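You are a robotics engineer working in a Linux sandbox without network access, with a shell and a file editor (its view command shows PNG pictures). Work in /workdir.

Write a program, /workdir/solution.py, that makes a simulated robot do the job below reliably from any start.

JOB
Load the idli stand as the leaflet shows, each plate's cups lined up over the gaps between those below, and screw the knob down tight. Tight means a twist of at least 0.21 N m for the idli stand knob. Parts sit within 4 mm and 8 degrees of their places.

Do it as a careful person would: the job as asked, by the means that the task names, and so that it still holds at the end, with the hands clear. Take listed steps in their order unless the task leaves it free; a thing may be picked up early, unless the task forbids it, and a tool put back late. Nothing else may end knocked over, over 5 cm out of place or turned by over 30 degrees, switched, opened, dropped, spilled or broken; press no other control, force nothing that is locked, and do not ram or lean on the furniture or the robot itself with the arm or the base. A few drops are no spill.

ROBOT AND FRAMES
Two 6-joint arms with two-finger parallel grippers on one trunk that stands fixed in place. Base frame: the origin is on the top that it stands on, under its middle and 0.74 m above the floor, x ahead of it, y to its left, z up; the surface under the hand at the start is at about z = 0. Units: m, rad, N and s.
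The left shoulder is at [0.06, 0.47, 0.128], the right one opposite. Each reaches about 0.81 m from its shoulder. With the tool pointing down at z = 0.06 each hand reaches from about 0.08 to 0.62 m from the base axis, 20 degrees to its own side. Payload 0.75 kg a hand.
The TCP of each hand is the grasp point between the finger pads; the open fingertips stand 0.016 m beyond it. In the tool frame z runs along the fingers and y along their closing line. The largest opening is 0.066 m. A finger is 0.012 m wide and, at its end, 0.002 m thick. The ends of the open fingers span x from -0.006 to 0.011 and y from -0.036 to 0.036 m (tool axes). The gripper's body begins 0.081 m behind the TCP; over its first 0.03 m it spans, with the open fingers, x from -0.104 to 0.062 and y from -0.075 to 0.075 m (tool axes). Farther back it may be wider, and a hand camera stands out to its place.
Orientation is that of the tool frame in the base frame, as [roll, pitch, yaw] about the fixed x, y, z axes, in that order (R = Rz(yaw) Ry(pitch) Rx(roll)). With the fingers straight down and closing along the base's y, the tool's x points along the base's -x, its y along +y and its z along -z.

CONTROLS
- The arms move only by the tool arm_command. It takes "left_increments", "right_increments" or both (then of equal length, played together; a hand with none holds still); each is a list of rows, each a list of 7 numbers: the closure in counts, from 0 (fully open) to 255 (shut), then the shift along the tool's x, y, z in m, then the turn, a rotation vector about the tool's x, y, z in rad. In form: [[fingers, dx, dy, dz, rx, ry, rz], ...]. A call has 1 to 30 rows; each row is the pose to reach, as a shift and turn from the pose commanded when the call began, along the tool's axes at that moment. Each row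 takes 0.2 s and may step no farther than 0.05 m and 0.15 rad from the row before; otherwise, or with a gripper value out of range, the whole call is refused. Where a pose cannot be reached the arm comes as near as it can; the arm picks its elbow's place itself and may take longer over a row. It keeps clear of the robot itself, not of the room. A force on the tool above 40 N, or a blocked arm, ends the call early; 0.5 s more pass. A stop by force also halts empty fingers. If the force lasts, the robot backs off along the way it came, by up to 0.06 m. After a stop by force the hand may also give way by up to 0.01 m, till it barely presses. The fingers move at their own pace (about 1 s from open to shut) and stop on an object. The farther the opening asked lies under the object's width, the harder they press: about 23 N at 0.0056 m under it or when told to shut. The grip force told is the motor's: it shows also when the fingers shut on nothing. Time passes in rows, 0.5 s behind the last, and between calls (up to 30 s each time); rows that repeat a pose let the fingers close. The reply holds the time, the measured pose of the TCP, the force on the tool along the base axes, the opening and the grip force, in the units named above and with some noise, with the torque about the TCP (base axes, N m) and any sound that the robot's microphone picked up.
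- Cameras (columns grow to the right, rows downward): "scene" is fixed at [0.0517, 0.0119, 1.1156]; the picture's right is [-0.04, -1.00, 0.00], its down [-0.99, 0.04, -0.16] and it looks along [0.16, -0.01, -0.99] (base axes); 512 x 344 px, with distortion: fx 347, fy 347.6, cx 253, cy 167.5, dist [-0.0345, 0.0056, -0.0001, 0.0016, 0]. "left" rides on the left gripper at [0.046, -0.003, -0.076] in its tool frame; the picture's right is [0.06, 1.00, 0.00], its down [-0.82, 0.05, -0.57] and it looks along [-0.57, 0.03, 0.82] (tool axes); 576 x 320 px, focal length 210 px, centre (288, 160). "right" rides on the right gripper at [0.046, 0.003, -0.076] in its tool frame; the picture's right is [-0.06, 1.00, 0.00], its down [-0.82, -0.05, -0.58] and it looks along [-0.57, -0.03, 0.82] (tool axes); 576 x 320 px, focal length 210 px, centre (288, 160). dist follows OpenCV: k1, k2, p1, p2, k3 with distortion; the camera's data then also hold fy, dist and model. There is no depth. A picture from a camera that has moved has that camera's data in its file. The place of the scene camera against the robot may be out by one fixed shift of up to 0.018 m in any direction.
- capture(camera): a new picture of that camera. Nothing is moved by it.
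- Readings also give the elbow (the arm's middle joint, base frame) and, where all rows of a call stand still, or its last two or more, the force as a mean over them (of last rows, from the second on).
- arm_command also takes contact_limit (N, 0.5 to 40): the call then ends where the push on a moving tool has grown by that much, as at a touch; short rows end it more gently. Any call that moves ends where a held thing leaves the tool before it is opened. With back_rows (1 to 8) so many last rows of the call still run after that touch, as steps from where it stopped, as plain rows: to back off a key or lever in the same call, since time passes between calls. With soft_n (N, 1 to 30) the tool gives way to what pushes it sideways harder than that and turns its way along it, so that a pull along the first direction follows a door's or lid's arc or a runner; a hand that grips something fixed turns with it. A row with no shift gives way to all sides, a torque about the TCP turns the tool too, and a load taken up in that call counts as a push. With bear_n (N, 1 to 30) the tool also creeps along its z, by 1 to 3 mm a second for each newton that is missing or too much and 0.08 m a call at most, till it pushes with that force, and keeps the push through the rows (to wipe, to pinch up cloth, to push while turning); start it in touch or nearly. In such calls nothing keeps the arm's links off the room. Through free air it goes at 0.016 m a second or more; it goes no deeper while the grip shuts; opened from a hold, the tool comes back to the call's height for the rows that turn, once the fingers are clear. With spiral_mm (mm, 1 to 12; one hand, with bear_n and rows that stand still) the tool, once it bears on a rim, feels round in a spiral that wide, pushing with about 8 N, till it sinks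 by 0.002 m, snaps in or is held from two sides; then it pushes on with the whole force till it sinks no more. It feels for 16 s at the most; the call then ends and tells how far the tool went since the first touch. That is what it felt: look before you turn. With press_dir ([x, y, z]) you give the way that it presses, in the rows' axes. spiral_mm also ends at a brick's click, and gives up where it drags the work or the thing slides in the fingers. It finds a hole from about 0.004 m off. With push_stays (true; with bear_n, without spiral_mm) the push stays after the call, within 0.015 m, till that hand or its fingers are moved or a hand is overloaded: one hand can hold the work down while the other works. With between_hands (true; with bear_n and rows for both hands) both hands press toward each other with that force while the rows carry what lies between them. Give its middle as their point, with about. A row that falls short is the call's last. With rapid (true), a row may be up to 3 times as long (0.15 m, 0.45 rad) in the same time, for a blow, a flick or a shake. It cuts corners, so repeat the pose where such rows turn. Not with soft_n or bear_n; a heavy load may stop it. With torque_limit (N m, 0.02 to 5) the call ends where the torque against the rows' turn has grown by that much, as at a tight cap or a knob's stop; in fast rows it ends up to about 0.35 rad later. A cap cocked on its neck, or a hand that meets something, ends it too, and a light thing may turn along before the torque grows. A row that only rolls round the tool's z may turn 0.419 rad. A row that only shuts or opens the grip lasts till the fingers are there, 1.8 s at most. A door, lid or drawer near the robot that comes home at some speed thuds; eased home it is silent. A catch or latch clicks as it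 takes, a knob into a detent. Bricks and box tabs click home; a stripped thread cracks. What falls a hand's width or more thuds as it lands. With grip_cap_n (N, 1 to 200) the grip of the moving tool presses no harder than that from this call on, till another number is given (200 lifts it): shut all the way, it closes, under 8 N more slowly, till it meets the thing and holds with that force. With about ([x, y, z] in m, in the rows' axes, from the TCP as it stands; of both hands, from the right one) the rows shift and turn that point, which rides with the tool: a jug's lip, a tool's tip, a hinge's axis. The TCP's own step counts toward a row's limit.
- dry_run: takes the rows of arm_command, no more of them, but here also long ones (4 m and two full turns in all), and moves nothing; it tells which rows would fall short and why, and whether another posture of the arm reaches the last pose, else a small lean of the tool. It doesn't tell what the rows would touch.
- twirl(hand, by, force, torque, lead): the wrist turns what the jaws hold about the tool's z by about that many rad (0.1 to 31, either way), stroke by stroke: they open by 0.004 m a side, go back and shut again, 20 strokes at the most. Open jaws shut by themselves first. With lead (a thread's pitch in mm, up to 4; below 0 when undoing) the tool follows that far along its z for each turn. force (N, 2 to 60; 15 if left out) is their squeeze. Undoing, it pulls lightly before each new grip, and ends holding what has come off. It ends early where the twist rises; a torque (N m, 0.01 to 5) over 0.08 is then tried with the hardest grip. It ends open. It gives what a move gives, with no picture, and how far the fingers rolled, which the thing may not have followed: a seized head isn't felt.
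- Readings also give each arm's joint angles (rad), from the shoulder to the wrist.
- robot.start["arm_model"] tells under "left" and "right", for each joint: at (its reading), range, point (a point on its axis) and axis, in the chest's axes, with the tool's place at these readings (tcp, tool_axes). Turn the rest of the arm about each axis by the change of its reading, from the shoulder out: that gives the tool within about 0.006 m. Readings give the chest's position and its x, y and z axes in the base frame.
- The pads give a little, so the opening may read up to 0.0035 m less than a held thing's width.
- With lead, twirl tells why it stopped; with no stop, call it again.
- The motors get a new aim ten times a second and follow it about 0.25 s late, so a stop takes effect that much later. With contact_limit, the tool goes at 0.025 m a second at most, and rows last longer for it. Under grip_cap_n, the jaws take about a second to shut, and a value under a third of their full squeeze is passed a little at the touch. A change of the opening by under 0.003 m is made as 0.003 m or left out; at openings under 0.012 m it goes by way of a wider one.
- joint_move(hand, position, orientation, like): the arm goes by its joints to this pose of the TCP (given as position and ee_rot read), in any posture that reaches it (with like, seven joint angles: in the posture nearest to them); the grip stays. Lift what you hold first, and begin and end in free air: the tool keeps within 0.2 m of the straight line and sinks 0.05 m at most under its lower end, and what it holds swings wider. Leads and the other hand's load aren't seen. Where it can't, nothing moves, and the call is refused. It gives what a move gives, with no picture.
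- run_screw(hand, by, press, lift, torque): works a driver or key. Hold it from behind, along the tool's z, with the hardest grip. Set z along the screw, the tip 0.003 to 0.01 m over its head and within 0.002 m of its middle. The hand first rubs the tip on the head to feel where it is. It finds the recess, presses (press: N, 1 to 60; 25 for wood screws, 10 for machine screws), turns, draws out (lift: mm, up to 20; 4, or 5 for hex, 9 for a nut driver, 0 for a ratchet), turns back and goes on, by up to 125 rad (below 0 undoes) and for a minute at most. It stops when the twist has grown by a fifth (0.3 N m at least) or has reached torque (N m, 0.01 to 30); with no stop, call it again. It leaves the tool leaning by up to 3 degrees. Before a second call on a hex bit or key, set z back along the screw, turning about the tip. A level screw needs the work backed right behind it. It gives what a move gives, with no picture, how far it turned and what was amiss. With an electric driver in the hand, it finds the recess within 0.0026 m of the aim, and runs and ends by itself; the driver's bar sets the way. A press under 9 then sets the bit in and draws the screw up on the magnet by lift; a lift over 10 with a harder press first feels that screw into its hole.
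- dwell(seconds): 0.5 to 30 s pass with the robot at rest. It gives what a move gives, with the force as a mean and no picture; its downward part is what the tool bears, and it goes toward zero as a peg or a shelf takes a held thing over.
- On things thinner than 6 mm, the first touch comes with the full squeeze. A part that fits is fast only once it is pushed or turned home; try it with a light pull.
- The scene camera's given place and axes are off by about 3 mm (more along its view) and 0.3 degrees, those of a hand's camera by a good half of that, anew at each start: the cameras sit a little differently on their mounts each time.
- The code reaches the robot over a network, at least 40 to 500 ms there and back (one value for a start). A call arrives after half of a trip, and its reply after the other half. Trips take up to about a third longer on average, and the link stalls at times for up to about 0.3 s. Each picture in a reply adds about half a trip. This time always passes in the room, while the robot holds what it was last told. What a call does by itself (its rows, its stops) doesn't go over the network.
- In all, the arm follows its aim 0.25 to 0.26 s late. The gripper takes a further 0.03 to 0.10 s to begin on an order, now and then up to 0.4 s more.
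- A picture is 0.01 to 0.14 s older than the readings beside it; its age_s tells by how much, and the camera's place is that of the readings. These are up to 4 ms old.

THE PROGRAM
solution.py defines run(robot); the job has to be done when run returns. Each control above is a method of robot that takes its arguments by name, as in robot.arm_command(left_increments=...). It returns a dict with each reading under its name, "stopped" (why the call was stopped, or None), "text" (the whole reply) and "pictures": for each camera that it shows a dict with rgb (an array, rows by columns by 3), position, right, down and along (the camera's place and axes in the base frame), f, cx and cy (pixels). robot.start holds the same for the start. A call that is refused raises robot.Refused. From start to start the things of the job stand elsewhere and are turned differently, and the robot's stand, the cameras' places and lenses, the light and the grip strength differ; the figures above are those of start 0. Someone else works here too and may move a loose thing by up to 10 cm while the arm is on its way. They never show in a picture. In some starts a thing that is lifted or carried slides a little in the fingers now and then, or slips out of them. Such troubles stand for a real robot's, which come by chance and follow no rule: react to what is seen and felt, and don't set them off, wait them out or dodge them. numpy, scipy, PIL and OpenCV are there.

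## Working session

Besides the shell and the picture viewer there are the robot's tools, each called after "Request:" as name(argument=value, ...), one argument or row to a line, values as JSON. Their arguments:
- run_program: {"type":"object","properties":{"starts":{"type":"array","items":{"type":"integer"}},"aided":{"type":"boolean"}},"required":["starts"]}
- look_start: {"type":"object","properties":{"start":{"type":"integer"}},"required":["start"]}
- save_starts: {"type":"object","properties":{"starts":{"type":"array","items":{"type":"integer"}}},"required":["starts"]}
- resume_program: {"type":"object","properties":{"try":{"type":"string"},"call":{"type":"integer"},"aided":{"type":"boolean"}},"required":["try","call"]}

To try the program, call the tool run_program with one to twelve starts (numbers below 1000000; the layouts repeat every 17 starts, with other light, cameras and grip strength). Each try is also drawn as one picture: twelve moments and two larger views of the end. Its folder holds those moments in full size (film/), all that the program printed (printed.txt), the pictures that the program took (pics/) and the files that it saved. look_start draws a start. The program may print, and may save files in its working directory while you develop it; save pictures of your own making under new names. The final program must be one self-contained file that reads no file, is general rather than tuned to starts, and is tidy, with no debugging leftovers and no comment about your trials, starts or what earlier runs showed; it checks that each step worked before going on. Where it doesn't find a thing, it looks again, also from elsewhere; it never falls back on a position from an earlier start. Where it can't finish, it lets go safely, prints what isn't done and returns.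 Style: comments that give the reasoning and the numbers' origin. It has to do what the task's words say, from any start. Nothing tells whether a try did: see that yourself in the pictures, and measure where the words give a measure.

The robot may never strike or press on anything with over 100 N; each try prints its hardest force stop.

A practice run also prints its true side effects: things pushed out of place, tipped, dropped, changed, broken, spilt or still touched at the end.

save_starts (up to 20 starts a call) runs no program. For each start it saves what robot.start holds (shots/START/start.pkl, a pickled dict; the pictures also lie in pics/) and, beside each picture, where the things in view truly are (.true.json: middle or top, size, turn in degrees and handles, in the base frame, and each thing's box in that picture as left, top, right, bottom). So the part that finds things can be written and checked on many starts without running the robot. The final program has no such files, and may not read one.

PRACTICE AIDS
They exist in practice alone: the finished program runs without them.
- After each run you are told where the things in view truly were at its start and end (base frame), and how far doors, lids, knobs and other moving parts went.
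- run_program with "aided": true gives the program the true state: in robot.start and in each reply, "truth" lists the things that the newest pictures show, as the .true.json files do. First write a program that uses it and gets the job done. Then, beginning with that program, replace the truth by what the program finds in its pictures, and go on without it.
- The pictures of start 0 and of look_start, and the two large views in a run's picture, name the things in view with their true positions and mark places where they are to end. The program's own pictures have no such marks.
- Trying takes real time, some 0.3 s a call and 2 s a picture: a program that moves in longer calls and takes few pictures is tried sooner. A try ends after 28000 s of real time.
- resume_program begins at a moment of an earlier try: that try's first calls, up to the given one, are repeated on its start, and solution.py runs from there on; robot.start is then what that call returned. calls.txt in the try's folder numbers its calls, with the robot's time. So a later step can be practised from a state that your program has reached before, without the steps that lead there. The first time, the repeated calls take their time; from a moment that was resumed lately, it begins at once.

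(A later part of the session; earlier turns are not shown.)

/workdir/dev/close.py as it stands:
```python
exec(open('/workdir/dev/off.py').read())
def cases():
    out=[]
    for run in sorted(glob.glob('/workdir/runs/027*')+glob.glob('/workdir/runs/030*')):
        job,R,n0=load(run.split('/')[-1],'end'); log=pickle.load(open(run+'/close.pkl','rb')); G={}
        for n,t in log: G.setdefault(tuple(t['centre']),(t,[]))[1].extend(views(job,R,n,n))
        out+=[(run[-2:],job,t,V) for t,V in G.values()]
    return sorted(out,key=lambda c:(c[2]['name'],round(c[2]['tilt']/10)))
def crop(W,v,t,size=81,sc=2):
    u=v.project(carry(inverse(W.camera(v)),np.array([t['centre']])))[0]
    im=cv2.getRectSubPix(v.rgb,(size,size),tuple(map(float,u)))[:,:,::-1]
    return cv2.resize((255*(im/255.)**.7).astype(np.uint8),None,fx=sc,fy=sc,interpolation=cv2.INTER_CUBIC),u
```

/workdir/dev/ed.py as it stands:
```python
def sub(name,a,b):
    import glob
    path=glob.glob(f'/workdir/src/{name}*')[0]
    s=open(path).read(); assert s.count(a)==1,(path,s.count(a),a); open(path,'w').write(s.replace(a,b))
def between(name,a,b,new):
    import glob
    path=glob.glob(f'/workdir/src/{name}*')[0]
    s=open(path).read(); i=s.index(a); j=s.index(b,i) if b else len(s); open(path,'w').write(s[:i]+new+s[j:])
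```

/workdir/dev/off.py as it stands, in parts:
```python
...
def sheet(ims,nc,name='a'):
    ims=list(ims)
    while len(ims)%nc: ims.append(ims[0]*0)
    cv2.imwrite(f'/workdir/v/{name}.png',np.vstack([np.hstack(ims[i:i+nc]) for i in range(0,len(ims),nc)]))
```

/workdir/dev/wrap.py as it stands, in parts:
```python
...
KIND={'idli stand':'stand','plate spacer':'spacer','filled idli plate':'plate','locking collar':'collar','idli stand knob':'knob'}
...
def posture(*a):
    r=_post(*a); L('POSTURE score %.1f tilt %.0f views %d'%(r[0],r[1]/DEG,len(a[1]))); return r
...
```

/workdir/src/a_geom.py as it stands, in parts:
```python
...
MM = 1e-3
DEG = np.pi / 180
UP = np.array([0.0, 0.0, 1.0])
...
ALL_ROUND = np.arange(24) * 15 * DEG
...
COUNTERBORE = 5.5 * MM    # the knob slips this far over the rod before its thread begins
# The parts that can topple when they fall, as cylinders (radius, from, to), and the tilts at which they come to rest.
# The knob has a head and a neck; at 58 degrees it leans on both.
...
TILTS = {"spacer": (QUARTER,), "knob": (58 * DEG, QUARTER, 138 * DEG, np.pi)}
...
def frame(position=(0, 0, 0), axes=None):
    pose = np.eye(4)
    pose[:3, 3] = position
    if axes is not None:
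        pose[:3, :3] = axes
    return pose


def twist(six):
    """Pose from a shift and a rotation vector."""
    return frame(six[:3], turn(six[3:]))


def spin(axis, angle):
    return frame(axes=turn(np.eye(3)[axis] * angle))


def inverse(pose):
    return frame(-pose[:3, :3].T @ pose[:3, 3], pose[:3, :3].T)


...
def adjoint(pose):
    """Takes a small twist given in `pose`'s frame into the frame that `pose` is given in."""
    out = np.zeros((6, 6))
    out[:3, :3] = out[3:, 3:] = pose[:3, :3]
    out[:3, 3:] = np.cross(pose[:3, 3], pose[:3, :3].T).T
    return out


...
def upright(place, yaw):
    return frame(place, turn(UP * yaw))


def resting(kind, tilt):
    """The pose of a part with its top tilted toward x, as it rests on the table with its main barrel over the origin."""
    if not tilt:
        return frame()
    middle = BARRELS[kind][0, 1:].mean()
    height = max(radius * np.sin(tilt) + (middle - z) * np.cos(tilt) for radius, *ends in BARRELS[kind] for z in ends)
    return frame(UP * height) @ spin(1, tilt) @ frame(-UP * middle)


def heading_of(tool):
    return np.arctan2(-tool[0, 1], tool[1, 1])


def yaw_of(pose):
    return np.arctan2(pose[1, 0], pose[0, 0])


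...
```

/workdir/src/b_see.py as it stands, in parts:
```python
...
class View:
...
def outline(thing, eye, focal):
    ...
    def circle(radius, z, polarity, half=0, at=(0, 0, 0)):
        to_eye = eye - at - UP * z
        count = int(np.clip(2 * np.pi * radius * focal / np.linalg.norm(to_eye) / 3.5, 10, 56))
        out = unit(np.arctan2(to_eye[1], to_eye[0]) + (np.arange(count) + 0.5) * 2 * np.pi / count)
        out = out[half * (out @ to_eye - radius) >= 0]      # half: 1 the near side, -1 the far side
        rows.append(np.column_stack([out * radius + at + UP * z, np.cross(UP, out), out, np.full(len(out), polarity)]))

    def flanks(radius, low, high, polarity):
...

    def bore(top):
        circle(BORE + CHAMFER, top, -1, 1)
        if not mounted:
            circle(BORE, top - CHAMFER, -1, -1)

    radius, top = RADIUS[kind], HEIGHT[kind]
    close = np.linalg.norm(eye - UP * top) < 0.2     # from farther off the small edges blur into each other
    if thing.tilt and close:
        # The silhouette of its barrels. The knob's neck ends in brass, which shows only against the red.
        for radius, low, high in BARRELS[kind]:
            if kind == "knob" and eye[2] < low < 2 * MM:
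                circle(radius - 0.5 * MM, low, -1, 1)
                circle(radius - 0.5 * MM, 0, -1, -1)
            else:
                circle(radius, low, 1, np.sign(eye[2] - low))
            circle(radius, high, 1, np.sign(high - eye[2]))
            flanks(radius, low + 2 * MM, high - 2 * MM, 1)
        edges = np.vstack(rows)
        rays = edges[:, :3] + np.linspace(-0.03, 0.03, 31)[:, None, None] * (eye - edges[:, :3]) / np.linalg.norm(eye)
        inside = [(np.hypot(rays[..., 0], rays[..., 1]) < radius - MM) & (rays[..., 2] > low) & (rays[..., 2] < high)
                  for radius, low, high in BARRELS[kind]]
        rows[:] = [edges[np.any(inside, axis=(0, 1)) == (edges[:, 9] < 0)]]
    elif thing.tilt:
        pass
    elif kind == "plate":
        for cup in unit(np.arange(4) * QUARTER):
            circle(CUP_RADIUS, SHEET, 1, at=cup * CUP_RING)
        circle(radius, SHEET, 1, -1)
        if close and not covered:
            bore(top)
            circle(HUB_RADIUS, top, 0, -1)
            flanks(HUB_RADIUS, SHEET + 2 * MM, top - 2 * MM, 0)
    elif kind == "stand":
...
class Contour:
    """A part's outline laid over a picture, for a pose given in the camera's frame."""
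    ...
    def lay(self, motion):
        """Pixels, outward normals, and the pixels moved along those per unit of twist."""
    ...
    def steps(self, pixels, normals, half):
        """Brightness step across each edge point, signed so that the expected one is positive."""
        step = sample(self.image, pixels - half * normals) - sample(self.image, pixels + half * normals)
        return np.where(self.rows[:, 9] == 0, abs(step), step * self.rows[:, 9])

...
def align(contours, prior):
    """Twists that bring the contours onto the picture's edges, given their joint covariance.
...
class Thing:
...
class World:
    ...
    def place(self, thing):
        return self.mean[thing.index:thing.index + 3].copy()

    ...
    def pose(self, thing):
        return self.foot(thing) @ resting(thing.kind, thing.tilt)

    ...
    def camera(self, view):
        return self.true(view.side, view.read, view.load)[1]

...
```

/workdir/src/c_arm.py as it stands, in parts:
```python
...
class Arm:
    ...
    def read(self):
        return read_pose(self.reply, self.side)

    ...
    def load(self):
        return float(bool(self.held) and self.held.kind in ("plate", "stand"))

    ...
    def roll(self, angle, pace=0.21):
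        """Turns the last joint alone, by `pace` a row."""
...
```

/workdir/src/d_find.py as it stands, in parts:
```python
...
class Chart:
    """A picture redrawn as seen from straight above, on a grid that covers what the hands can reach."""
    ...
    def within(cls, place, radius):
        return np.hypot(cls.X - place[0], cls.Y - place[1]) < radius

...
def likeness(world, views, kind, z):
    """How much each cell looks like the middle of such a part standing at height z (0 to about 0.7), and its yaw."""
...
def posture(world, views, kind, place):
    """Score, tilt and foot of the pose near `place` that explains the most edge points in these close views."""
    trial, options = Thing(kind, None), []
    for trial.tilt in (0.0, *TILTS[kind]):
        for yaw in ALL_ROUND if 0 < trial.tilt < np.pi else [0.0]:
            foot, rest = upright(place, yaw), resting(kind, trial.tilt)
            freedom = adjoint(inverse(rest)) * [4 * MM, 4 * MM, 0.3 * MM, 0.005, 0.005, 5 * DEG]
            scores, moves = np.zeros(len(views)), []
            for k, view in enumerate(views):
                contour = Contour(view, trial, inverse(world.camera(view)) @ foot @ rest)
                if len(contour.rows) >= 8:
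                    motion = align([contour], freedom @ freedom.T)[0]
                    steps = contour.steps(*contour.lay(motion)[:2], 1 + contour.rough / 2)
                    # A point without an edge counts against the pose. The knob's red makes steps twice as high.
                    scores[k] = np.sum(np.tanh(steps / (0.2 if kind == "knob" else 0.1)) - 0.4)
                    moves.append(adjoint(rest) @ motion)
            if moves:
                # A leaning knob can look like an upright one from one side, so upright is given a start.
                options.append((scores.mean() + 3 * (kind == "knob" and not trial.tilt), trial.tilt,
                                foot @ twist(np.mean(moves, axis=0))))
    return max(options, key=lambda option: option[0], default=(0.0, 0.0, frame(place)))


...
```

View /workdir/v/a.png

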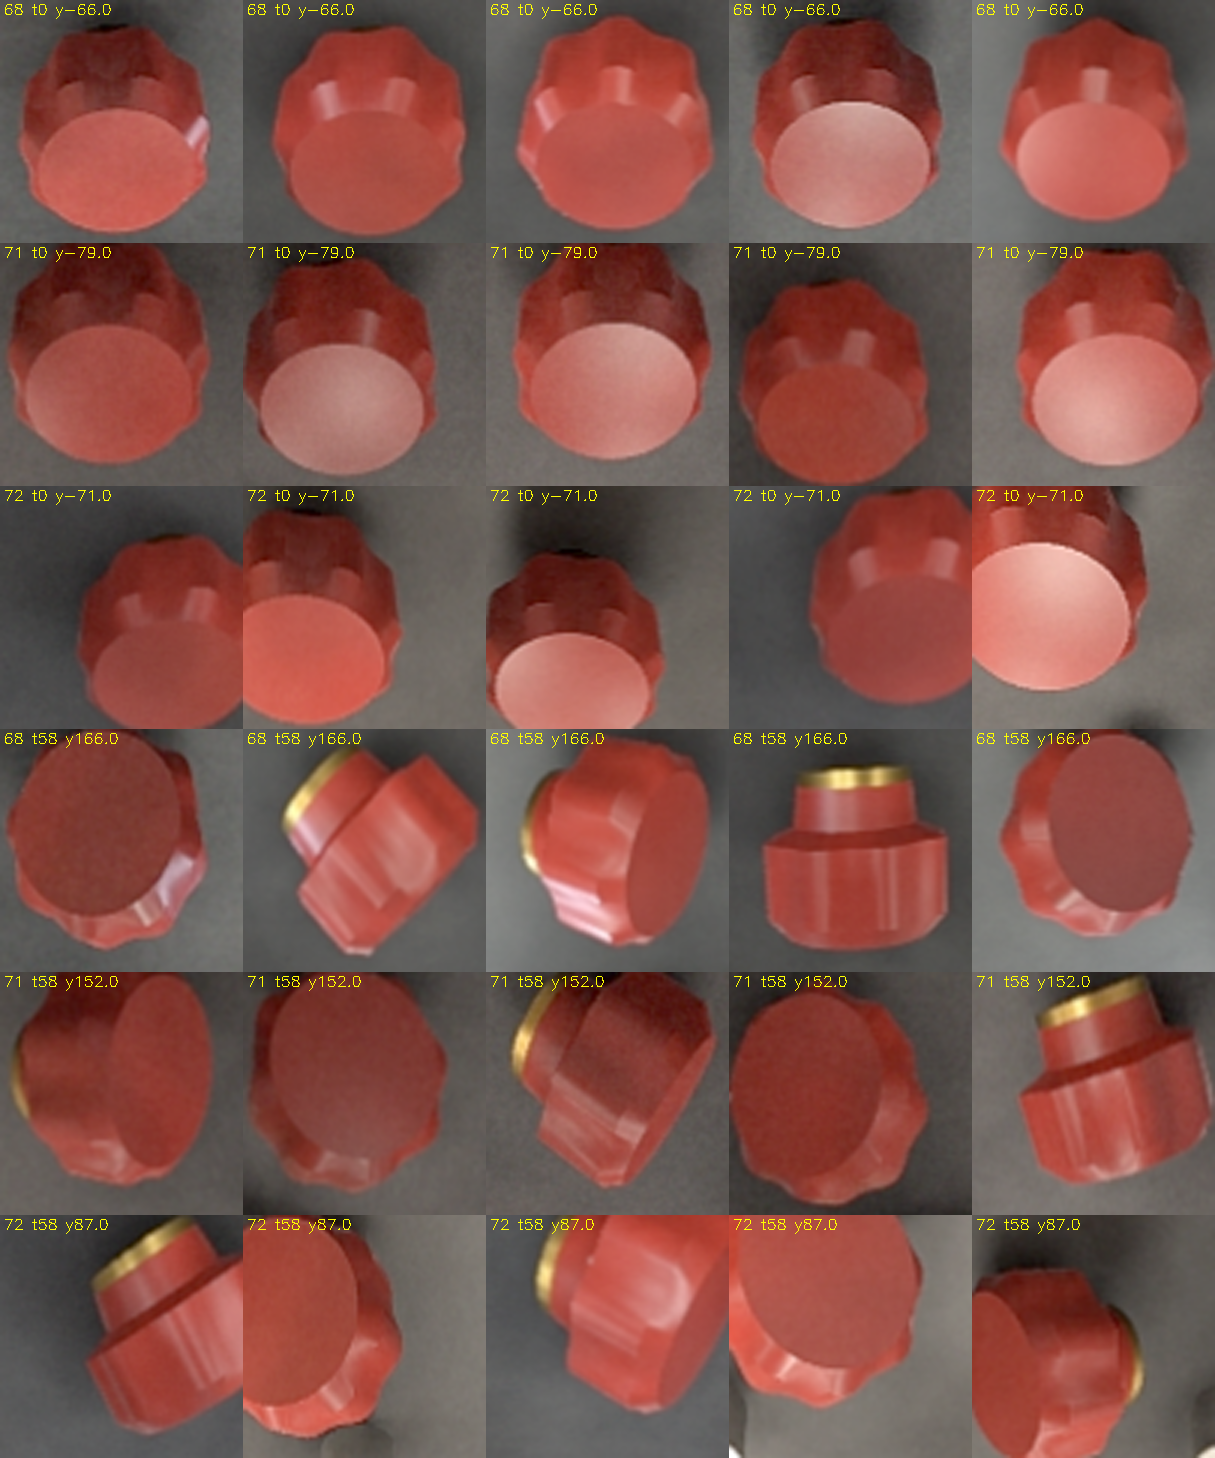

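```bash
cd /workdir && cp -r src dev/src_030 && grep -n "BARRELS" src/*.py | cut -c1-170 && cat > /tmp/e.py <<'E'
exec(open('/workdir/dev/ed.py').read())
between('a','# The parts that can topple','TILTS =','''# The parts that can topple when they fall: their profiles (radius, height), the height of their thickest part's middle,
# and the tilts at which they come to rest. The knob has a head, a neck and a brass end; at 58 degrees it leans on that.
PROFILE = {"spacer": np.array([[9.5, 0], [9.5, 17]]) * MM,
           "knob": np.array([[9.5, 0], [10, 2.7], [10, 9], [15.6, 11], [15.6, 22.5], [13, 26]]) * MM}
MIDDLE = {"spacer": 8.5 * MM, "knob": 17 * MM}
''')
between('a','def resting','def heading_of','''def resting(kind, tilt):
    """The pose of a part with its top tilted toward x, as it rests on the table with its middle over the origin."""
    if not tilt:
        return frame()
    height = max(radius * np.sin(tilt) + (MIDDLE[kind] - z) * np.cos(tilt) for radius, z in PROFILE[kind])
    return frame(UP * height) @ spin(1, tilt) @ frame(-UP * MIDDLE[kind])


''')
sub('e','BARRELS[kind][0, 1:].mean()','MIDDLE[kind]')
between('b','    if thing.tilt and close:','    elif kind == "plate":','''    if thing.tilt or thing.doubtful and kind == "knob":
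        # Its silhouette: what of its profile's circles and flanks does not have the part itself behind it.
        profile = PROFILE[kind][kind == "knob":]     # brass shows only against the red
        for (radius, z), (next_radius, next_z) in zip(profile, np.roll(profile, -1, axis=0)):
            circle(radius, z, 1)
            if radius == next_radius:
                flanks(radius, z + 2 * MM, next_z - 2 * MM, 1)
        if kind == "knob" and eye[2] > top:
            circle(*profile[-1], 0, 1)
        elif kind == "knob" and eye[2] < 0:
            circle(*profile[0], -1, 1)
            circle(*PROFILE[kind][0], -1, -1)
        edges = np.vstack(rows)
        rays = edges[:, :3] + np.linspace(-0.03, 0.03, 61)[:, None, None] * (eye - edges[:, :3]) / np.linalg.norm(eye)
        solid = np.interp(rays[..., 2], profile[:, 1], profile[:, 0], 0, 0) - 0.3 * MM
        backed = np.any(np.hypot(rays[..., 0], rays[..., 1]) < solid, axis=0)
        return edges[close & (backed == (edges[:, 9] < 1))]
    if kind == "plate":
XXX''')
sub('b','XXX    elif kind == "plate":\n','')
sub('d','''    trial, options = Thing(kind, None), []
''','''    trial, options = Thing(kind, None), []
    trial.doubtful = True
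''')
E
python /tmp/e.py; sed -n 78,105p src/b_see.py
cat > dev/t2.py <<'E'
exec(open('/workdir/dev/close.py').read())
import itertools
from multiprocessing import Pool
def table(W,V,kind,place):
    trial=Thing(kind,None); trial.doubtful=True; out={}
    for trial.tilt in (0.0,*TILTS[kind]):
        for yaw in ALL_ROUND if 0<trial.tilt<np.pi else [0.0]:
            foot,rest=upright(place,yaw),resting(kind,trial.tilt)
            freedom=adjoint(inverse(rest))*[4*MM,4*MM,.3*MM,.005,.005,5*DEG]; row=[]
            for view in V:
                c=Contour(view,trial,inverse(W.camera(view))@foot@rest)
                if len(c.rows)>=8:
                    m=align([c],freedom@freedom.T)[0]; px,nr,_=c.lay(m)
                    row.append((c.rows[:,9],[c.steps(px,nr,h) for h in (1,1.5,2,2.5)],c.rough,(foot@twist(adjoint(rest)@m))[:2,3],c.support))
                else: row.append(None)
            out[round(trial.tilt/DEG),round(yaw/DEG)]=row
    return out
def one(k):
    r,job,t,V=C[k]; W=job.world; kind=KIND[t['name']]
    # place as the survey would give it: centroid of the silhouettes for the knob, truth otherwise
    p=np.array(t['centre'])*[1,1,0]
    if kind=='knob':
        sc,_=likeness(W,V,'knob',0.0); sc[~Chart.within(p,.025)]=0; p=Chart.place(sc.argmax())
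    return r,t,[heading_of(v.read) for v in V],table(W,V,kind,p)
C=[c for c in cases() if 'knob' in c[2]['name']]
with Pool(2) as P: res=P.map(one,range(len(C)))
pickle.dump(res,open('/tmp/post.pkl','wb'))
E
time python dev/t2.py
cat > dev/t3.py <<'E'
import pickle,numpy as np,itertools
res=pickle.load(open('/tmp/post.pkl','rb'))
def ev(f,verbose=False):
    M=[]
    for r,t,H,T in res:
        true=min((0,58,90,138,180),key=lambda a:abs(a-t['tilt'])); S={k:np.array([0 if e is None else f(e) for e in row]) for k,row in T.items()}
        pairs=[(i,j) for i,j in itertools.combinations(range(len(H)),2) if 70<abs((np.degrees(H[i]-H[j])+180)%360-180)<130]
        m=lambda idx: (max(s[idx].mean() for k,s in S.items() if k[0]==true),max((s[idx].mean(),k[0]) for k,s in S.items() if k[0]!=true))
        A=[m(list(p)) for p in pairs]; B=[m([i]) for i in range(len(H))]
        M+=[(true,a-b[0]) for a,b in A]
        if verbose: print(r,true,'pairs',' '.join('%.0f/%+.1f(%d)'%(a,a-b[0],b[1]) for a,b in A),'single',' '.join('%+.1f'%(a-b[0]) for a,b in B))
    M=np.array(M); return {int(k):(round(M[M[:,0]==k,1].min(),1),round(np.median(M[M[:,0]==k,1]),1)) for k in np.unique(M[:,0])}
if __name__=='__main__':
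    print(ev(lambda e:np.sum(np.tanh(e[1][1]/.2)-.4),True))
    for h in range(4):
        for sc,si in((.2,.2),(.2,.07),(.3,.07),(.4,.1)):
            for off in(.4,.6):
                print(h,sc,si,off,{k:tuple(map(float,v)) for k,v in ev(lambda e:np.sum(np.tanh(e[1][h]/np.where(e[0]==0,si,sc))-off)).items()})
E
python dev/t3.py
```

```text
src/a_geom.py:28:BARRELS = {"spacer": np.array([[9.5, 0, 17]]) * MM, "knob": np.array([[15.7, 9.5, 25], [10, 1.5, 9.5]]) * MM}
src/a_geom.py:112:    middle = BARRELS[kind][0, 1:].mean()
src/a_geom.py:113:    height = max(radius * np.sin(tilt) + (middle - z) * np.cos(tilt) for radius, *ends in BARRELS[kind] for z in ends)
src/b_see.py:83:        for radius, low, high in BARRELS[kind]:
src/b_see.py:94:                  for radius, low, high in BARRELS[kind]]
src/e_plan.py:28:        middle = carry(resting(kind, tilt), UP * BARRELS[kind][0, 1:].mean())

    radius, top = RADIUS[kind], HEIGHT[kind]
    close = np.linalg.norm(eye - UP * top) < 0.2     # from farther off the small edges blur into each other
    if thing.tilt or thing.doubtful and kind == "knob":
        # Its silhouette: what of its profile's circles and flanks does not have the part itself behind it.
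        profile = PROFILE[kind][kind == "knob":]     # brass shows only against the red
        for (radius, z), (next_radius, next_z) in zip(profile, np.roll(profile, -1, axis=0)):
            circle(radius, z, 1)
            if radius == next_radius:
                flanks(radius, z + 2 * MM, next_z - 2 * MM, 1)
        if kind == "knob" and eye[2] > top:
            circle(*profile[-1], 0, 1)
        elif kind == "knob" and eye[2] < 0:
            circle(*profile[0], -1, 1)
            circle(*PROFILE[kind][0], -1, -1)
        edges = np.vstack(rows)
        rays = edges[:, :3] + np.linspace(-0.03, 0.03, 61)[:, None, None] * (eye - edges[:, :3]) / np.linalg.norm(eye)
        solid = np.interp(rays[..., 2], profile[:, 1], profile[:, 0], 0, 0) - 0.3 * MM
        backed = np.any(np.hypot(rays[..., 0], rays[..., 1]) < solid, axis=0)
        return edges[close & (backed == (edges[:, 9] < 1))]
    if kind == "plate":
        for cup in unit(np.arange(4) * QUARTER):
            circle(CUP_RADIUS, SHEET, 1, at=cup * CUP_RING)
        circle(radius, SHEET, 1, -1)
        if close and not covered:
            bore(top)
            circle(HUB_RADIUS, top, 0, -1)
            flanks(HUB_RADIUS, SHEET + 2 * MM, top - 2 * MM, 0)
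49 0 pairs  single -2.4 -0.1 +1.3
67 0 pairs 31/+9.9(58) 30/+10.4(58) 28/+4.1(58) 29/+4.6(58) 28/+3.6(58) 29/+4.4(58) 28/+3.9(58) 30/+9.4(58) 29/+3.7(58) 29/+10.0(58) 28/+3.4(58) 29/+3.5(58) single +4.4 +1.9 +2.8 +6.9 +2.3 +4.1 +1.5 +1.7 +6.2 +3.3
68 0 pairs 31/+6.3(58) 33/+5.8(58) 33/+8.6(58) 34/+6.9(58) single -0.2 +1.8 +1.7 +7.0 +3.6
69 0 pairs 28/+4.8(58) 28/+4.8(58) 27/+1.7(58) 27/+1.3(58) 27/+0.6(58) 25/+1.0(58) 27/+4.2(58) 25/+0.8(58) 25/+1.4(58) 27/+4.1(58) 27/+0.3(58) 26/+1.2(58) single +1.3 +2.0 -1.9 +2.5 -0.4 +0.0 -0.1 -0.8 +2.8 -0.8
70 0 pairs 25/+6.7(138) 27/+2.5(58) 25/+6.1(138) 28/+3.6(58) 28/+4.2(58) 28/+4.5(58) 28/+8.1(58) 26/+7.0(138) 28/+7.9(58) 27/+7.4(58) 28/+3.3(58) 28/+3.2(58) 26/+6.1(138) 28/+4.3(58) 28/+3.6(58) 27/+7.2(58) single -0.2 +2.3 +3.0 +6.2 +1.6 +0.3 +0.3 +1.9 +5.1 +2.6
71 0 pairs 29/+3.6(58) 29/+2.7(58) 33/+11.1(58) single -1.1 +4.3 +5.9 +0.5 +3.3
72 0 pairs 30/+5.1(58) 34/+9.8(58) 34/+10.8(58) single +0.4 +1.3 +4.7 +0.1 +7.8
68 58 pairs 30/+9.5(0) 32/+14.7(138) 34/+14.9(138) single +4.9 +21.4 +8.4 +18.4 +5.1
71 58 pairs 27/+4.5(0) 31/+12.6(0) 29/+14.6(0) single +2.4 +2.6 +17.6 +0.2 +21.7
72 58 pairs 26/+10.3(138) 31/+10.8(90) 29/+6.0(0) single +9.6 +1.9 +12.5 +4.7 +4.0
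46 90 pairs 26/+9.8(0) single +8.1 +2.0 +7.7
48 90 pairs  single +3.1 +2.6 +18.9
52 90 pairs 28/+11.8(58) single +8.5 +11.6 +2.4
57 90 pairs 24/+11.8(58) single +8.5 +7.1 +10.9
55 138 pairs 31/+12.9(58) single +9.4 +18.8 +7.4
47 180 pairs 15/+2.8(90) single -5.5 +2.2 -2.5
50 180 pairs 13/-0.4(90) single +0.1 -4.5 -7.7
51 180 pairs  single +0.2
53 180 pairs 16/-1.0(58) single -6.3 -4.9 +0.4
54 180 pairs 12/-3.7(58) single -2.8 -7.2
{0: (np.float64(0.3), np.float64(4.4)), 58: (np.float64(4.5), np.float64(10.8)), 90: (np.float64(9.8), np.float64(11.8)), 138: (np.float64(12.9), np.float64(12.9)), 180: (np.float64(-3.7), np.float64(-0.7))}
0 0.2 0.2 0.4 {0: (-1.1, 2.7), 58: (5.6, 11.4), 90: (8.3, 10.1), 138: (11.6, 11.6), 180: (-3.5, -0.6)}
0 0.2 0.2 0.6 {0: (-0.7, 2.5), 58: (6.4, 11.8), 90: (8.2, 10.0), 138: (10.0, 10.0), 180: (-2.1, 1.9)}
0 0.2 0.07 0.4 {0: (1.5, 5.4), 58: (7.4, 14.0), 90: (7.4, 9.3), 138: (7.2, 7.2), 180: (-6.4, -3.4)}
0 0.2 0.07 0.6 {0: (1.6, 5.3), 58: (8.2, 14.5), 90: (7.3, 9.2), 138: (5.6, 5.6), 180: (-5.0, -0.9)}
0 0.3 0.07 0.4 {0: (1.7, 5.0), 58: (7.4, 13.4), 90: (4.9, 5.6), 138: (2.1, 2.1), 180: (-5.8, -2.9)}
0 0.3 0.07 0.6 {0: (1.8, 4.8), 58: (8.2, 13.9), 90: (4.8, 5.5), 138: (0.5, 0.5), 180: (-4.4, -1.1)}
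0 0.4 0.1 0.4 {0: (1.7, 4.1), 58: (6.5, 11.6), 90: (3.7, 4.3), 138: (-0.3, -0.3), 180: (-4.0, -1.6)}
0 0.4 0.1 0.6 {0: (0.8, 3.8), 58: (7.3, 11.8), 90: (3.6, 3.8), 138: (-1.8, -1.8), 180: (-2.6, 0.2)}
1 0.2 0.2 0.4 {0: (0.3, 4.4), 58: (4.5, 10.8), 90: (9.8, 11.8), 138: (12.9, 12.9), 180: (-3.7, -0.7)}
1 0.2 0.2 0.6 {0: (0.7, 4.3), 58: (5.3, 11.6), 90: (9.7, 11.7), 138: (11.3, 11.3), 180: (-2.3, 1.9)}
1 0.2 0.07 0.4 {0: (2.4, 6.7), 58: (6.3, 12.1), 90: (8.3, 10.1), 138: (9.3, 9.3), 180: (-7.4, -4.1)}
1 0.2 0.07 0.6 {0: (2.5, 6.7), 58: (7.1, 12.6), 90: (8.2, 10.0), 138: (7.7, 7.7), 180: (-6.0, -1.3)}
1 0.3 0.07 0.4 {0: (2.2, 6.1), 58: (7.0, 12.7), 90: (5.8, 7.0), 138: (4.9, 4.9), 180: (-7.8, -4.2)}
1 0.3 0.07 0.6 {0: (2.3, 5.9), 58: (7.8, 13.2), 90: (5.7, 6.9), 138: (3.3, 3.3), 180: (-6.4, -1.4)}
1 0.4 0.1 0.4 {0: (2.1, 5.0), 58: (6.6, 11.7), 90: (4.6, 5.9), 138: (2.2, 2.2), 180: (-6.1, -2.4)}
1 0.4 0.1 0.6 {0: (2.1, 5.1), 58: (7.4, 12.3), 90: (4.5, 5.8), 138: (0.6, 0.6), 180: (-4.7, -0.2)}
2 0.2 0.2 0.4 {0: (1.2, 5.0), 58: (3.3, 9.8), 90: (9.5, 11.5), 138: (12.8, 12.8), 180: (-2.2, 0.3)}
2 0.2 0.2 0.6 {0: (1.6, 4.8), 58: (4.1, 10.2), 90: (9.8, 11.5), 138: (11.2, 11.2), 180: (-0.8, 2.9)}
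2 0.2 0.07 0.4 {0: (3.4, 7.0), 58: (4.7, 10.0), 90: (8.1, 9.1), 138: (9.4, 9.4), 180: (-6.3, -3.9)}
2 0.2 0.07 0.6 {0: (3.5, 7.0), 58: (5.5, 10.5), 90: (8.4, 9.0), 138: (8.1, 8.1), 180: (-4.9, -1.1)}
2 0.3 0.07 0.4 {0: (3.1, 6.5), 58: (5.6, 11.1), 90: (6.6, 6.9), 138: (6.3, 6.3), 180: (-7.8, -4.7)}
2 0.3 0.07 0.6 {0: (3.2, 6.5), 58: (6.4, 11.6), 90: (6.5, 6.8), 138: (4.7, 4.7), 180: (-6.4, -1.8)}
2 0.4 0.1 0.4 {0: (2.8, 5.5), 58: (5.7, 10.7), 90: (5.5, 6.1), 138: (3.7, 3.7), 180: (-6.5, -3.2)}
2 0.4 0.1 0.6 {0: (2.9, 5.6), 58: (6.5, 11.7), 90: (5.1, 5.8), 138: (2.1, 2.1), 180: (-5.1, -0.5)}
3 0.2 0.2 0.4 {0: (1.7, 5.1), 58: (2.3, 8.5), 90: (8.7, 10.5), 138: (11.7, 11.7), 180: (-1.1, 1.0)}
3 0.2 0.2 0.6 {0: (2.1, 4.8), 58: (3.1, 8.4), 90: (8.6, 10.3), 138: (10.7, 10.7), 180: (0.3, 3.6)}
3 0.2 0.07 0.4 {0: (4.1, 6.7), 58: (3.7, 8.2), 90: (7.2, 8.0), 138: (8.1, 8.1), 180: (-4.4, -3.7)}
3 0.2 0.07 0.6 {0: (4.1, 6.8), 58: (4.5, 8.7), 90: (7.1, 7.9), 138: (7.4, 7.4), 180: (-3.0, -0.8)}
3 0.3 0.07 0.4 {0: (3.9, 6.6), 58: (4.6, 9.5), 90: (5.9, 6.3), 138: (6.3, 6.3), 180: (-6.6, -4.8)}
3 0.3 0.07 0.6 {0: (4.0, 6.7), 58: (5.4, 10.0), 90: (5.5, 6.2), 138: (5.4, 5.4), 180: (-5.2, -2.0)}
3 0.4 0.1 0.4 {0: (3.6, 5.8), 58: (4.8, 9.4), 90: (4.8, 5.6), 138: (4.6, 4.6), 180: (-5.8, -3.5)}
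3 0.4 0.1 0.6 {0: (3.6, 6.0), 58: (5.6, 10.5), 90: (4.4, 5.2), 138: (3.0, 3.0), 180: (-4.4, -0.8)}
real	0m42.111s
user	1m18.385s
sys	0m1.159s
```

```bash
cd /workdir && cat > dev/t1.py <<'E'
exec(open('/workdir/dev/close.py').read())
ims=[]
for r,job,t,V in cases():
    if 'knob' in t['name'] and (t['tilt']>170 or r in('69','55','46')):
        W=job.world; p=np.array(t['centre'])*[1,1,0]; sc,_=likeness(W,V,'knob',0.0); sc[~Chart.within(p,.025)]=0; p=Chart.place(sc.argmax())
        th=Thing('knob',None); th.doubtful=True; th.tilt=min((0.0,*TILTS['knob']),key=lambda a:abs(a-t['tilt']*DEG))
        yaw=yaw_of(posture(W,V[:3],'knob',p)[2])
        for v in V[:3]:
            rest=resting('knob',th.tilt); fr=adjoint(inverse(rest))*[4*MM,4*MM,.3*MM,.005,.005,5*DEG]
            c=Contour(v,th,inverse(W.camera(v))@upright(p,yaw)@rest); m=align([c],fr@fr.T)[0]
            im,u=crop(W,v,{'centre':p+UP*.013},81,3); cv2.putText(im,f"{r} t{t['tilt']} {c.support:.2f}",(3,14),0,.5,(0,255,255),1)
            for q,pol in zip(c.lay(m)[0],c.rows[:,9]): cv2.circle(im,tuple(int(x) for x in np.round(((q-u+40.5)*3-.5)*8)),10,[(255,255,0),(0,255,0),(255,0,0)][int(pol)],-1,cv2.LINE_AA,3)
            ims.append(im)
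sheet(ims,6); print(len(ims))
E
python dev/t1.py
```

```text
21
```

View /workdir/v/a.png

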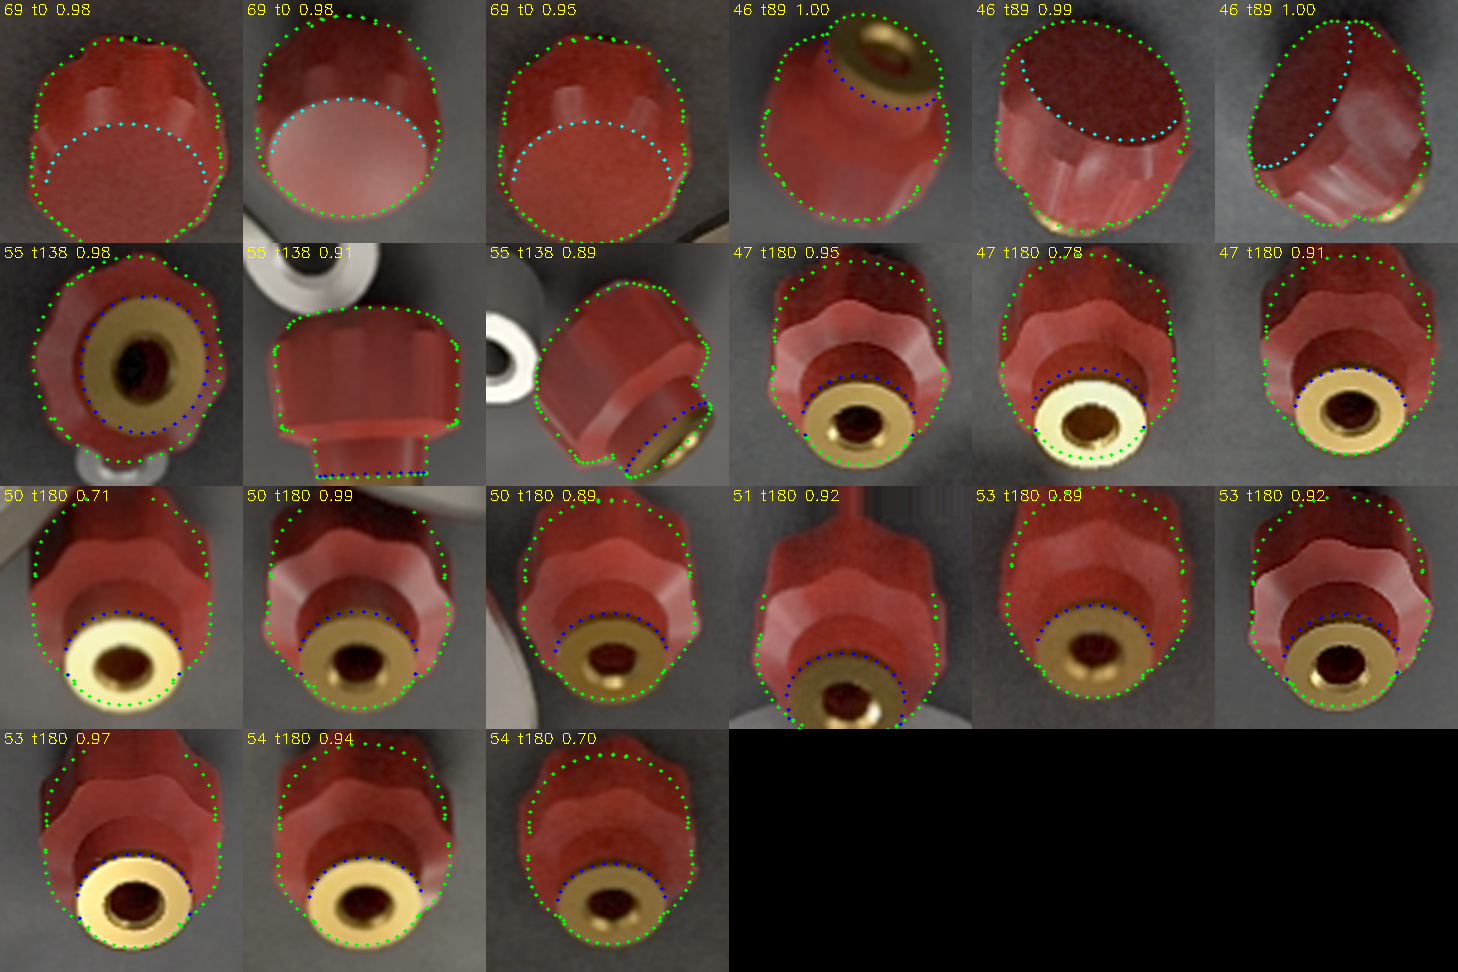

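```bash
cd /workdir && cat > /tmp/e.py <<'E'
exec(open('/workdir/dev/ed.py').read())
sub('b','np.interp(rays[..., 2], profile[:, 1], profile[:, 0], 0, 0)','np.interp(rays[..., 2], *PROFILE[kind].T[::-1], 0, 0)')
sub('a','[15.6, 11], [15.6, 22.5]','[15.9, 11], [15.9, 22.8]')
E
python /tmp/e.py; python dev/t2.py; python dev/t3.py | cut -c1-200
```

```text
49 0 pairs  single +0.1 +1.2 +2.6
67 0 pairs 30/+9.8(58) 29/+9.6(58) 27/+3.8(58) 28/+3.7(58) 27/+4.3(58) 28/+3.1(58) 26/+4.0(58) 29/+9.6(58) 28/+2.9(58) 29/+9.4(58) 26/+4.5(58) 28/+2.4(58) single +4.5 +0.2 +2.5 +5.4 +3.4 +3.9 -1.6 +2.
68 0 pairs 29/+3.6(58) 31/+4.7(58) 32/+6.3(58) 31/+4.1(58) single -1.2 -0.1 +1.6 +5.0 +2.2
69 0 pairs 27/+2.9(58) 27/+2.9(58) 26/+1.7(58) 26/+1.8(58) 25/+0.8(58) 24/+1.2(58) 26/+2.0(58) 23/+0.4(58) 24/+1.4(58) 27/+2.0(58) 25/+1.0(58) 23/+0.6(58) single +3.4 +2.1 -0.4 -0.4 +1.0 +1.7 +0.7 -0.
70 0 pairs 28/+8.3(58) 27/+3.6(58) 28/+7.5(58) 27/+3.7(58) 26/+3.4(58) 26/+3.4(58) 27/+7.3(58) 28/+8.1(58) 27/+7.7(58) 27/+7.4(58) 27/+3.5(58) 26/+2.5(58) 29/+7.4(58) 27/+3.6(58) 25/+2.8(58) 27/+7.8(5
71 0 pairs 29/+4.5(58) 29/+4.9(58) 31/+9.4(58) single +1.9 +4.3 +4.9 -0.3 +0.4
72 0 pairs 27/+0.6(58) 34/+7.3(58) 35/+14.4(58) single -0.7 -1.2 +1.2 -0.4 +10.9
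68 58 pairs 29/+11.0(0) 31/+13.8(138) 30/+14.7(138) single +9.5 +15.1 +6.2 +17.2 +6.8
71 58 pairs 27/+4.8(0) 26/+11.0(90) 28/+13.6(138) single +4.9 +6.1 +15.3 +4.2 +15.5
72 58 pairs 25/+7.9(0) 31/+10.8(0) 29/+7.2(0) single +6.1 +6.1 +11.2 +5.5 +3.4
46 90 pairs 28/+11.1(0) single +12.9 -2.0 +7.5
48 90 pairs  single +4.0 +4.3 +15.5
52 90 pairs 28/+11.6(0) single +11.2 +8.2 +0.5
57 90 pairs 29/+16.2(58) single +14.7 +9.9 +8.7
55 138 pairs 35/+17.7(58) single +11.5 +15.0 +12.0
47 180 pairs 25/+13.6(90) single +6.7 +12.8 +8.8
50 180 pairs 21/+9.7(90) single +7.3 +5.7 +3.1
51 180 pairs  single +5.7
53 180 pairs 24/+7.8(58) single +4.3 +6.5 +8.8
54 180 pairs 23/+9.7(58) single +6.6 +5.3
{0: (np.float64(0.4), np.float64(3.7)), 58: (np.float64(4.8), np.float64(11.0)), 90: (np.float64(11.1), np.float64(11.6)), 138: (np.float64(17.7), np.float64(17.7)), 180: (np.float64(7.8), np.float64(
0 0.2 0.2 0.4 {0: (-0.1, 3.6), 58: (5.2, 11.1), 90: (10.3, 11.4), 138: (16.3, 16.3), 180: (7.5, 9.6)}
0 0.2 0.2 0.6 {0: (0.2, 3.8), 58: (5.6, 11.6), 90: (10.6, 12.2), 138: (13.0, 13.0), 180: (11.9, 12.5)}
0 0.2 0.07 0.4 {0: (1.9, 5.5), 58: (6.2, 13.6), 90: (9.4, 12.3), 138: (13.0, 13.0), 180: (4.2, 6.5)}
0 0.2 0.07 0.6 {0: (2.2, 5.6), 58: (7.3, 13.6), 90: (9.7, 13.1), 138: (10.3, 10.3), 180: (9.1, 9.9)}
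0 0.3 0.07 0.4 {0: (2.0, 5.5), 58: (6.9, 12.6), 90: (7.1, 10.3), 138: (7.1, 7.1), 180: (3.7, 5.4)}
0 0.3 0.07 0.6 {0: (2.3, 5.2), 58: (8.0, 12.8), 90: (7.4, 10.3), 138: (4.2, 4.2), 180: (7.3, 8.9)}
0 0.4 0.1 0.4 {0: (1.4, 4.4), 58: (6.3, 10.6), 90: (6.1, 8.1), 138: (3.9, 3.9), 180: (4.9, 5.7)}
0 0.4 0.1 0.6 {0: (1.0, 3.9), 58: (6.3, 10.5), 90: (6.4, 7.9), 138: (1.0, 1.0), 180: (6.8, 8.0)}
1 0.2 0.2 0.4 {0: (0.4, 3.7), 58: (4.8, 11.0), 90: (11.1, 11.6), 138: (17.7, 17.7), 180: (7.8, 9.7)}
1 0.2 0.2 0.6 {0: (1.2, 4.0), 58: (3.9, 11.2), 90: (11.4, 12.4), 138: (15.6, 15.6), 180: (12.7, 13.2)}
1 0.2 0.07 0.4 {0: (1.6, 5.4), 58: (4.7, 13.4), 90: (9.7, 11.6), 138: (13.6, 13.6), 180: (4.1, 6.4)}
1 0.2 0.07 0.6 {0: (2.4, 5.9), 58: (5.7, 13.4), 90: (10.0, 12.4), 138: (12.9, 12.9), 180: (9.0, 10.0)}
1 0.3 0.07 0.4 {0: (2.3, 5.8), 58: (5.9, 13.4), 90: (7.7, 10.2), 138: (9.7, 9.7), 180: (3.9, 5.7)}
1 0.3 0.07 0.6 {0: (3.1, 6.2), 58: (7.0, 13.4), 90: (8.0, 11.0), 138: (8.1, 8.1), 180: (8.4, 9.0)}
1 0.4 0.1 0.4 {0: (2.6, 5.3), 58: (5.9, 11.9), 90: (6.7, 9.3), 138: (6.9, 6.9), 180: (5.0, 6.0)}
1 0.4 0.1 0.6 {0: (3.2, 5.4), 58: (7.0, 12.5), 90: (7.0, 9.6), 138: (4.3, 4.3), 180: (7.9, 9.8)}
2 0.2 0.2 0.4 {0: (0.3, 3.6), 58: (4.1, 9.3), 90: (10.5, 11.1), 138: (16.5, 16.5), 180: (7.1, 9.1)}
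2 0.2 0.2 0.6 {0: (1.6, 3.8), 58: (3.0, 10.0), 90: (11.3, 11.4), 138: (15.8, 15.8), 180: (12.0, 12.7)}
2 0.2 0.07 0.4 {0: (2.1, 5.5), 58: (3.9, 11.6), 90: (9.6, 9.8), 138: (12.4, 12.4), 180: (3.0, 5.0)}
2 0.2 0.07 0.6 {0: (2.9, 5.8), 58: (3.5, 11.6), 90: (9.9, 10.6), 138: (11.7, 11.7), 180: (7.9, 9.1)}
2 0.3 0.07 0.4 {0: (2.8, 5.9), 58: (3.8, 12.3), 90: (8.1, 8.8), 138: (9.6, 9.6), 180: (3.5, 5.2)}
2 0.3 0.07 0.6 {0: (3.5, 6.3), 58: (4.9, 12.3), 90: (8.4, 9.6), 138: (8.9, 8.9), 180: (8.4, 9.0)}
2 0.4 0.1 0.4 {0: (3.1, 5.5), 58: (4.3, 11.4), 90: (7.3, 8.3), 138: (7.7, 7.7), 180: (4.9, 6.2)}
2 0.4 0.1 0.6 {0: (3.5, 6.0), 58: (5.4, 11.4), 90: (7.6, 9.1), 138: (6.5, 6.5), 180: (8.5, 9.8)}
3 0.2 0.2 0.4 {0: (-0.4, 3.4), 58: (3.7, 7.5), 90: (9.2, 10.9), 138: (14.6, 14.6), 180: (5.8, 7.5)}
3 0.2 0.2 0.6 {0: (1.1, 3.6), 58: (2.6, 8.4), 90: (10.0, 11.2), 138: (13.9, 13.9), 180: (10.7, 11.6)}
3 0.2 0.07 0.4 {0: (1.4, 5.4), 58: (2.8, 9.8), 90: (7.8, 9.5), 138: (10.6, 10.6), 180: (1.5, 3.4)}
3 0.2 0.07 0.6 {0: (2.9, 5.8), 58: (2.5, 9.8), 90: (8.6, 9.8), 138: (9.9, 9.9), 180: (6.5, 7.5)}
3 0.3 0.07 0.4 {0: (2.1, 5.7), 58: (3.4, 10.9), 90: (7.0, 8.3), 138: (8.5, 8.5), 180: (2.7, 4.3)}
3 0.3 0.07 0.6 {0: (3.5, 6.0), 58: (3.6, 10.9), 90: (7.8, 8.6), 138: (7.8, 7.8), 180: (7.7, 8.4)}
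3 0.4 0.1 0.4 {0: (2.5, 5.6), 58: (3.1, 10.5), 90: (6.8, 7.6), 138: (6.9, 6.9), 180: (4.6, 5.7)}
3 0.4 0.1 0.6 {0: (3.8, 5.7), 58: (4.1, 10.5), 90: (7.6, 7.9), 138: (6.2, 6.2), 180: (8.7, 9.8)}
```

```bash
cd /workdir && cat > /tmp/e.py <<'E'
exec(open('/workdir/dev/ed.py').read())
between('d',"                    # A point without an edge counts against the pose.","    return max(options",'''                    # A point without an edge counts against the pose. Red against no red makes higher steps.
                    height = np.where(contour.rows[:, 9] * (kind == "knob"), 0.3, 0.08)
                    scores[k] = np.sum(np.tanh(steps / height) - 0.5)
                    moves.append(adjoint(rest) @ motion)
            if moves:
                # One upright pose competes with the best of many leaning ones, so it is given a start.
                options.append((scores.mean() + 1.5 * (not trial.tilt), trial.tilt, foot @ twist(np.mean(moves, axis=0))))
''')
E
python /tmp/e.py; cat > dev/t4.py <<'E'
exec(open('/workdir/dev/close.py').read())
import itertools
from multiprocessing import Pool
def one(k):
    r,job,t,V=C[k]; W=job.world; kind=KIND[t['name']]; p=np.array(t['centre'])*[1,1,0]
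    if kind=='knob':
        sc,_=likeness(W,V,'knob',0.0); sc[~Chart.within(p,.025)]=0; p=Chart.place(sc.argmax())
    H=[heading_of(v.read) for v in V]
    pairs=[(i,j) for i,j in itertools.combinations(range(len(H)),2) if 70<abs((np.degrees(H[i]-H[j])+180)%360-180)<130][:3] or [(0,1)[:len(V)]]
    f=lambda idx: (lambda o:'%.0f:T%.0f'%(o[0],o[1]/DEG))(posture(W,[V[i] for i in idx],kind,p))
    return f"{r} {kind} t{t['tilt']} pairs "+' '.join(map(f,pairs))+' single '+' '.join(f([i]) for i in range(min(3,len(V))))
C=[c for c in cases() if c[3]]
with Pool(2) as P: print('\n'.join(P.map(one,range(len(C)))))
E
python dev/t4.py
```

```text
49 knob t0 pairs 20:T0 single 20:T0 21:T0 24:T0
67 knob t0 pairs 24:T0 24:T0 20:T0 single 23:T0 18:T0 22:T0
68 knob t0 pairs 24:T0 25:T0 26:T0 single 23:T0 25:T0 26:T0
69 knob t0 pairs 20:T0 20:T0 19:T0 single 25:T0 17:T0 22:T0
70 knob t0 pairs 21:T0 20:T0 21:T0 single 20:T0 20:T0 21:T0
71 knob t0 pairs 22:T0 21:T0 26:T0 single 21:T0 23:T0 28:T0
72 knob t0 pairs 22:T0 28:T0 28:T0 single 21:T0 21:T0 24:T0
68 knob t58 pairs 22:T58 23:T58 22:T58 single 22:T58 24:T58 22:T58
71 knob t58 pairs 17:T58 17:T58 20:T58 single 18:T58 18:T58 22:T58
72 knob t58 pairs 18:T58 26:T58 23:T58 single 10:T58 24:T58 27:T58
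46 knob t89 pairs 18:T90 single 19:T90 18:T0 17:T90
48 knob t89 pairs 17:T90 single 17:T90 17:T90 17:T90
52 knob t89 pairs 19:T90 single 18:T90 19:T90 15:T90
57 knob t89 pairs 16:T90 single 16:T90 18:T90 22:T90
55 knob t138 pairs 20:T138 single 23:T138 13:T138 16:T138
47 knob t180 pairs 15:T180 single 15:T180 19:T180 12:T180
50 knob t180 pairs 12:T180 single 11:T180 10:T180 13:T180
51 knob t180 pairs 11:T180 single 11:T180
53 knob t180 pairs 15:T180 single 16:T180 12:T180 14:T180
54 knob t180 pairs 13:T180 single 13:T180 13:T180
46 spacer t0 pairs 25:T0 single 21:T0 21:T0 29:T0
47 spacer t0 pairs 24:T0 single 23:T0 23:T0 25:T0
48 spacer t0 pairs 23:T0 single 22:T0 24:T0 22:T0
48 spacer t0 pairs 22:T0 single 21:T0 24:T0 23:T0
50 spacer t0 pairs 26:T0 single 23:T0 26:T0 26:T0
50 spacer t0 pairs 21:T0 single 24:T0 19:T0 24:T0
51 spacer t0 pairs 25:T0 single 30:T0 22:T0 27:T0
52 spacer t0 pairs 26:T0 single 27:T0 24:T0 26:T0
55 spacer t0 pairs 19:T0 single 9:T0 29:T0 21:T0
56 spacer t0 pairs 26:T0 single 25:T0 27:T0 22:T0
57 spacer t0 pairs 23:T0 single 24:T0 23:T0 26:T0
46 spacer t90 pairs 13:T90 single 1:T90 17:T90 9:T90
46 spacer t90 pairs 20:T90 single 16:T90 20:T90 21:T90
47 spacer t90 pairs 2:T90 single 7:T90 3:T90 2:T90
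47 spacer t90 pairs 10:T90 single 12:T90 15:T90 5:T90
47 spacer t90 pairs 10:T90 single 15:T90 10:T90 11:T90
48 spacer t90 pairs 11:T90 single 16:T90 7:T90 6:T90
49 spacer t90 pairs 9:T90 single 4:T90 5:T90 13:T90
51 spacer t90 pairs 11:T90 single 15:T90 18:T90 5:T90
51 spacer t90 pairs 6:T90 single 15:T90 14:T90 5:T0
52 spacer t90 pairs 9:T90 single 11:T90 13:T90 6:T90
52 spacer t90 pairs 12:T90 single 7:T90 11:T90 13:T90
54 spacer t90 pairs 4:T90 single 2:T90 12:T90 -3:T90
54 spacer t90 pairs 12:T90 single 14:T90 10:T90 7:T90
57 spacer t90 pairs 11:T90 single 13:T90 11:T90
52 spacer t180 pairs 24:T0 single 25:T0 24:T0 25:T0
53 spacer t180 pairs 26:T0 single 22:T0 27:T0 26:T0
53 spacer t180 pairs 24:T0 single 26:T0 22:T0 27:T0
55 spacer t180 pairs 24:T0 single 26:T0 23:T0 24:T0
55 spacer t180 pairs 24:T0 single 23:T0 24:T0 25:T0
```

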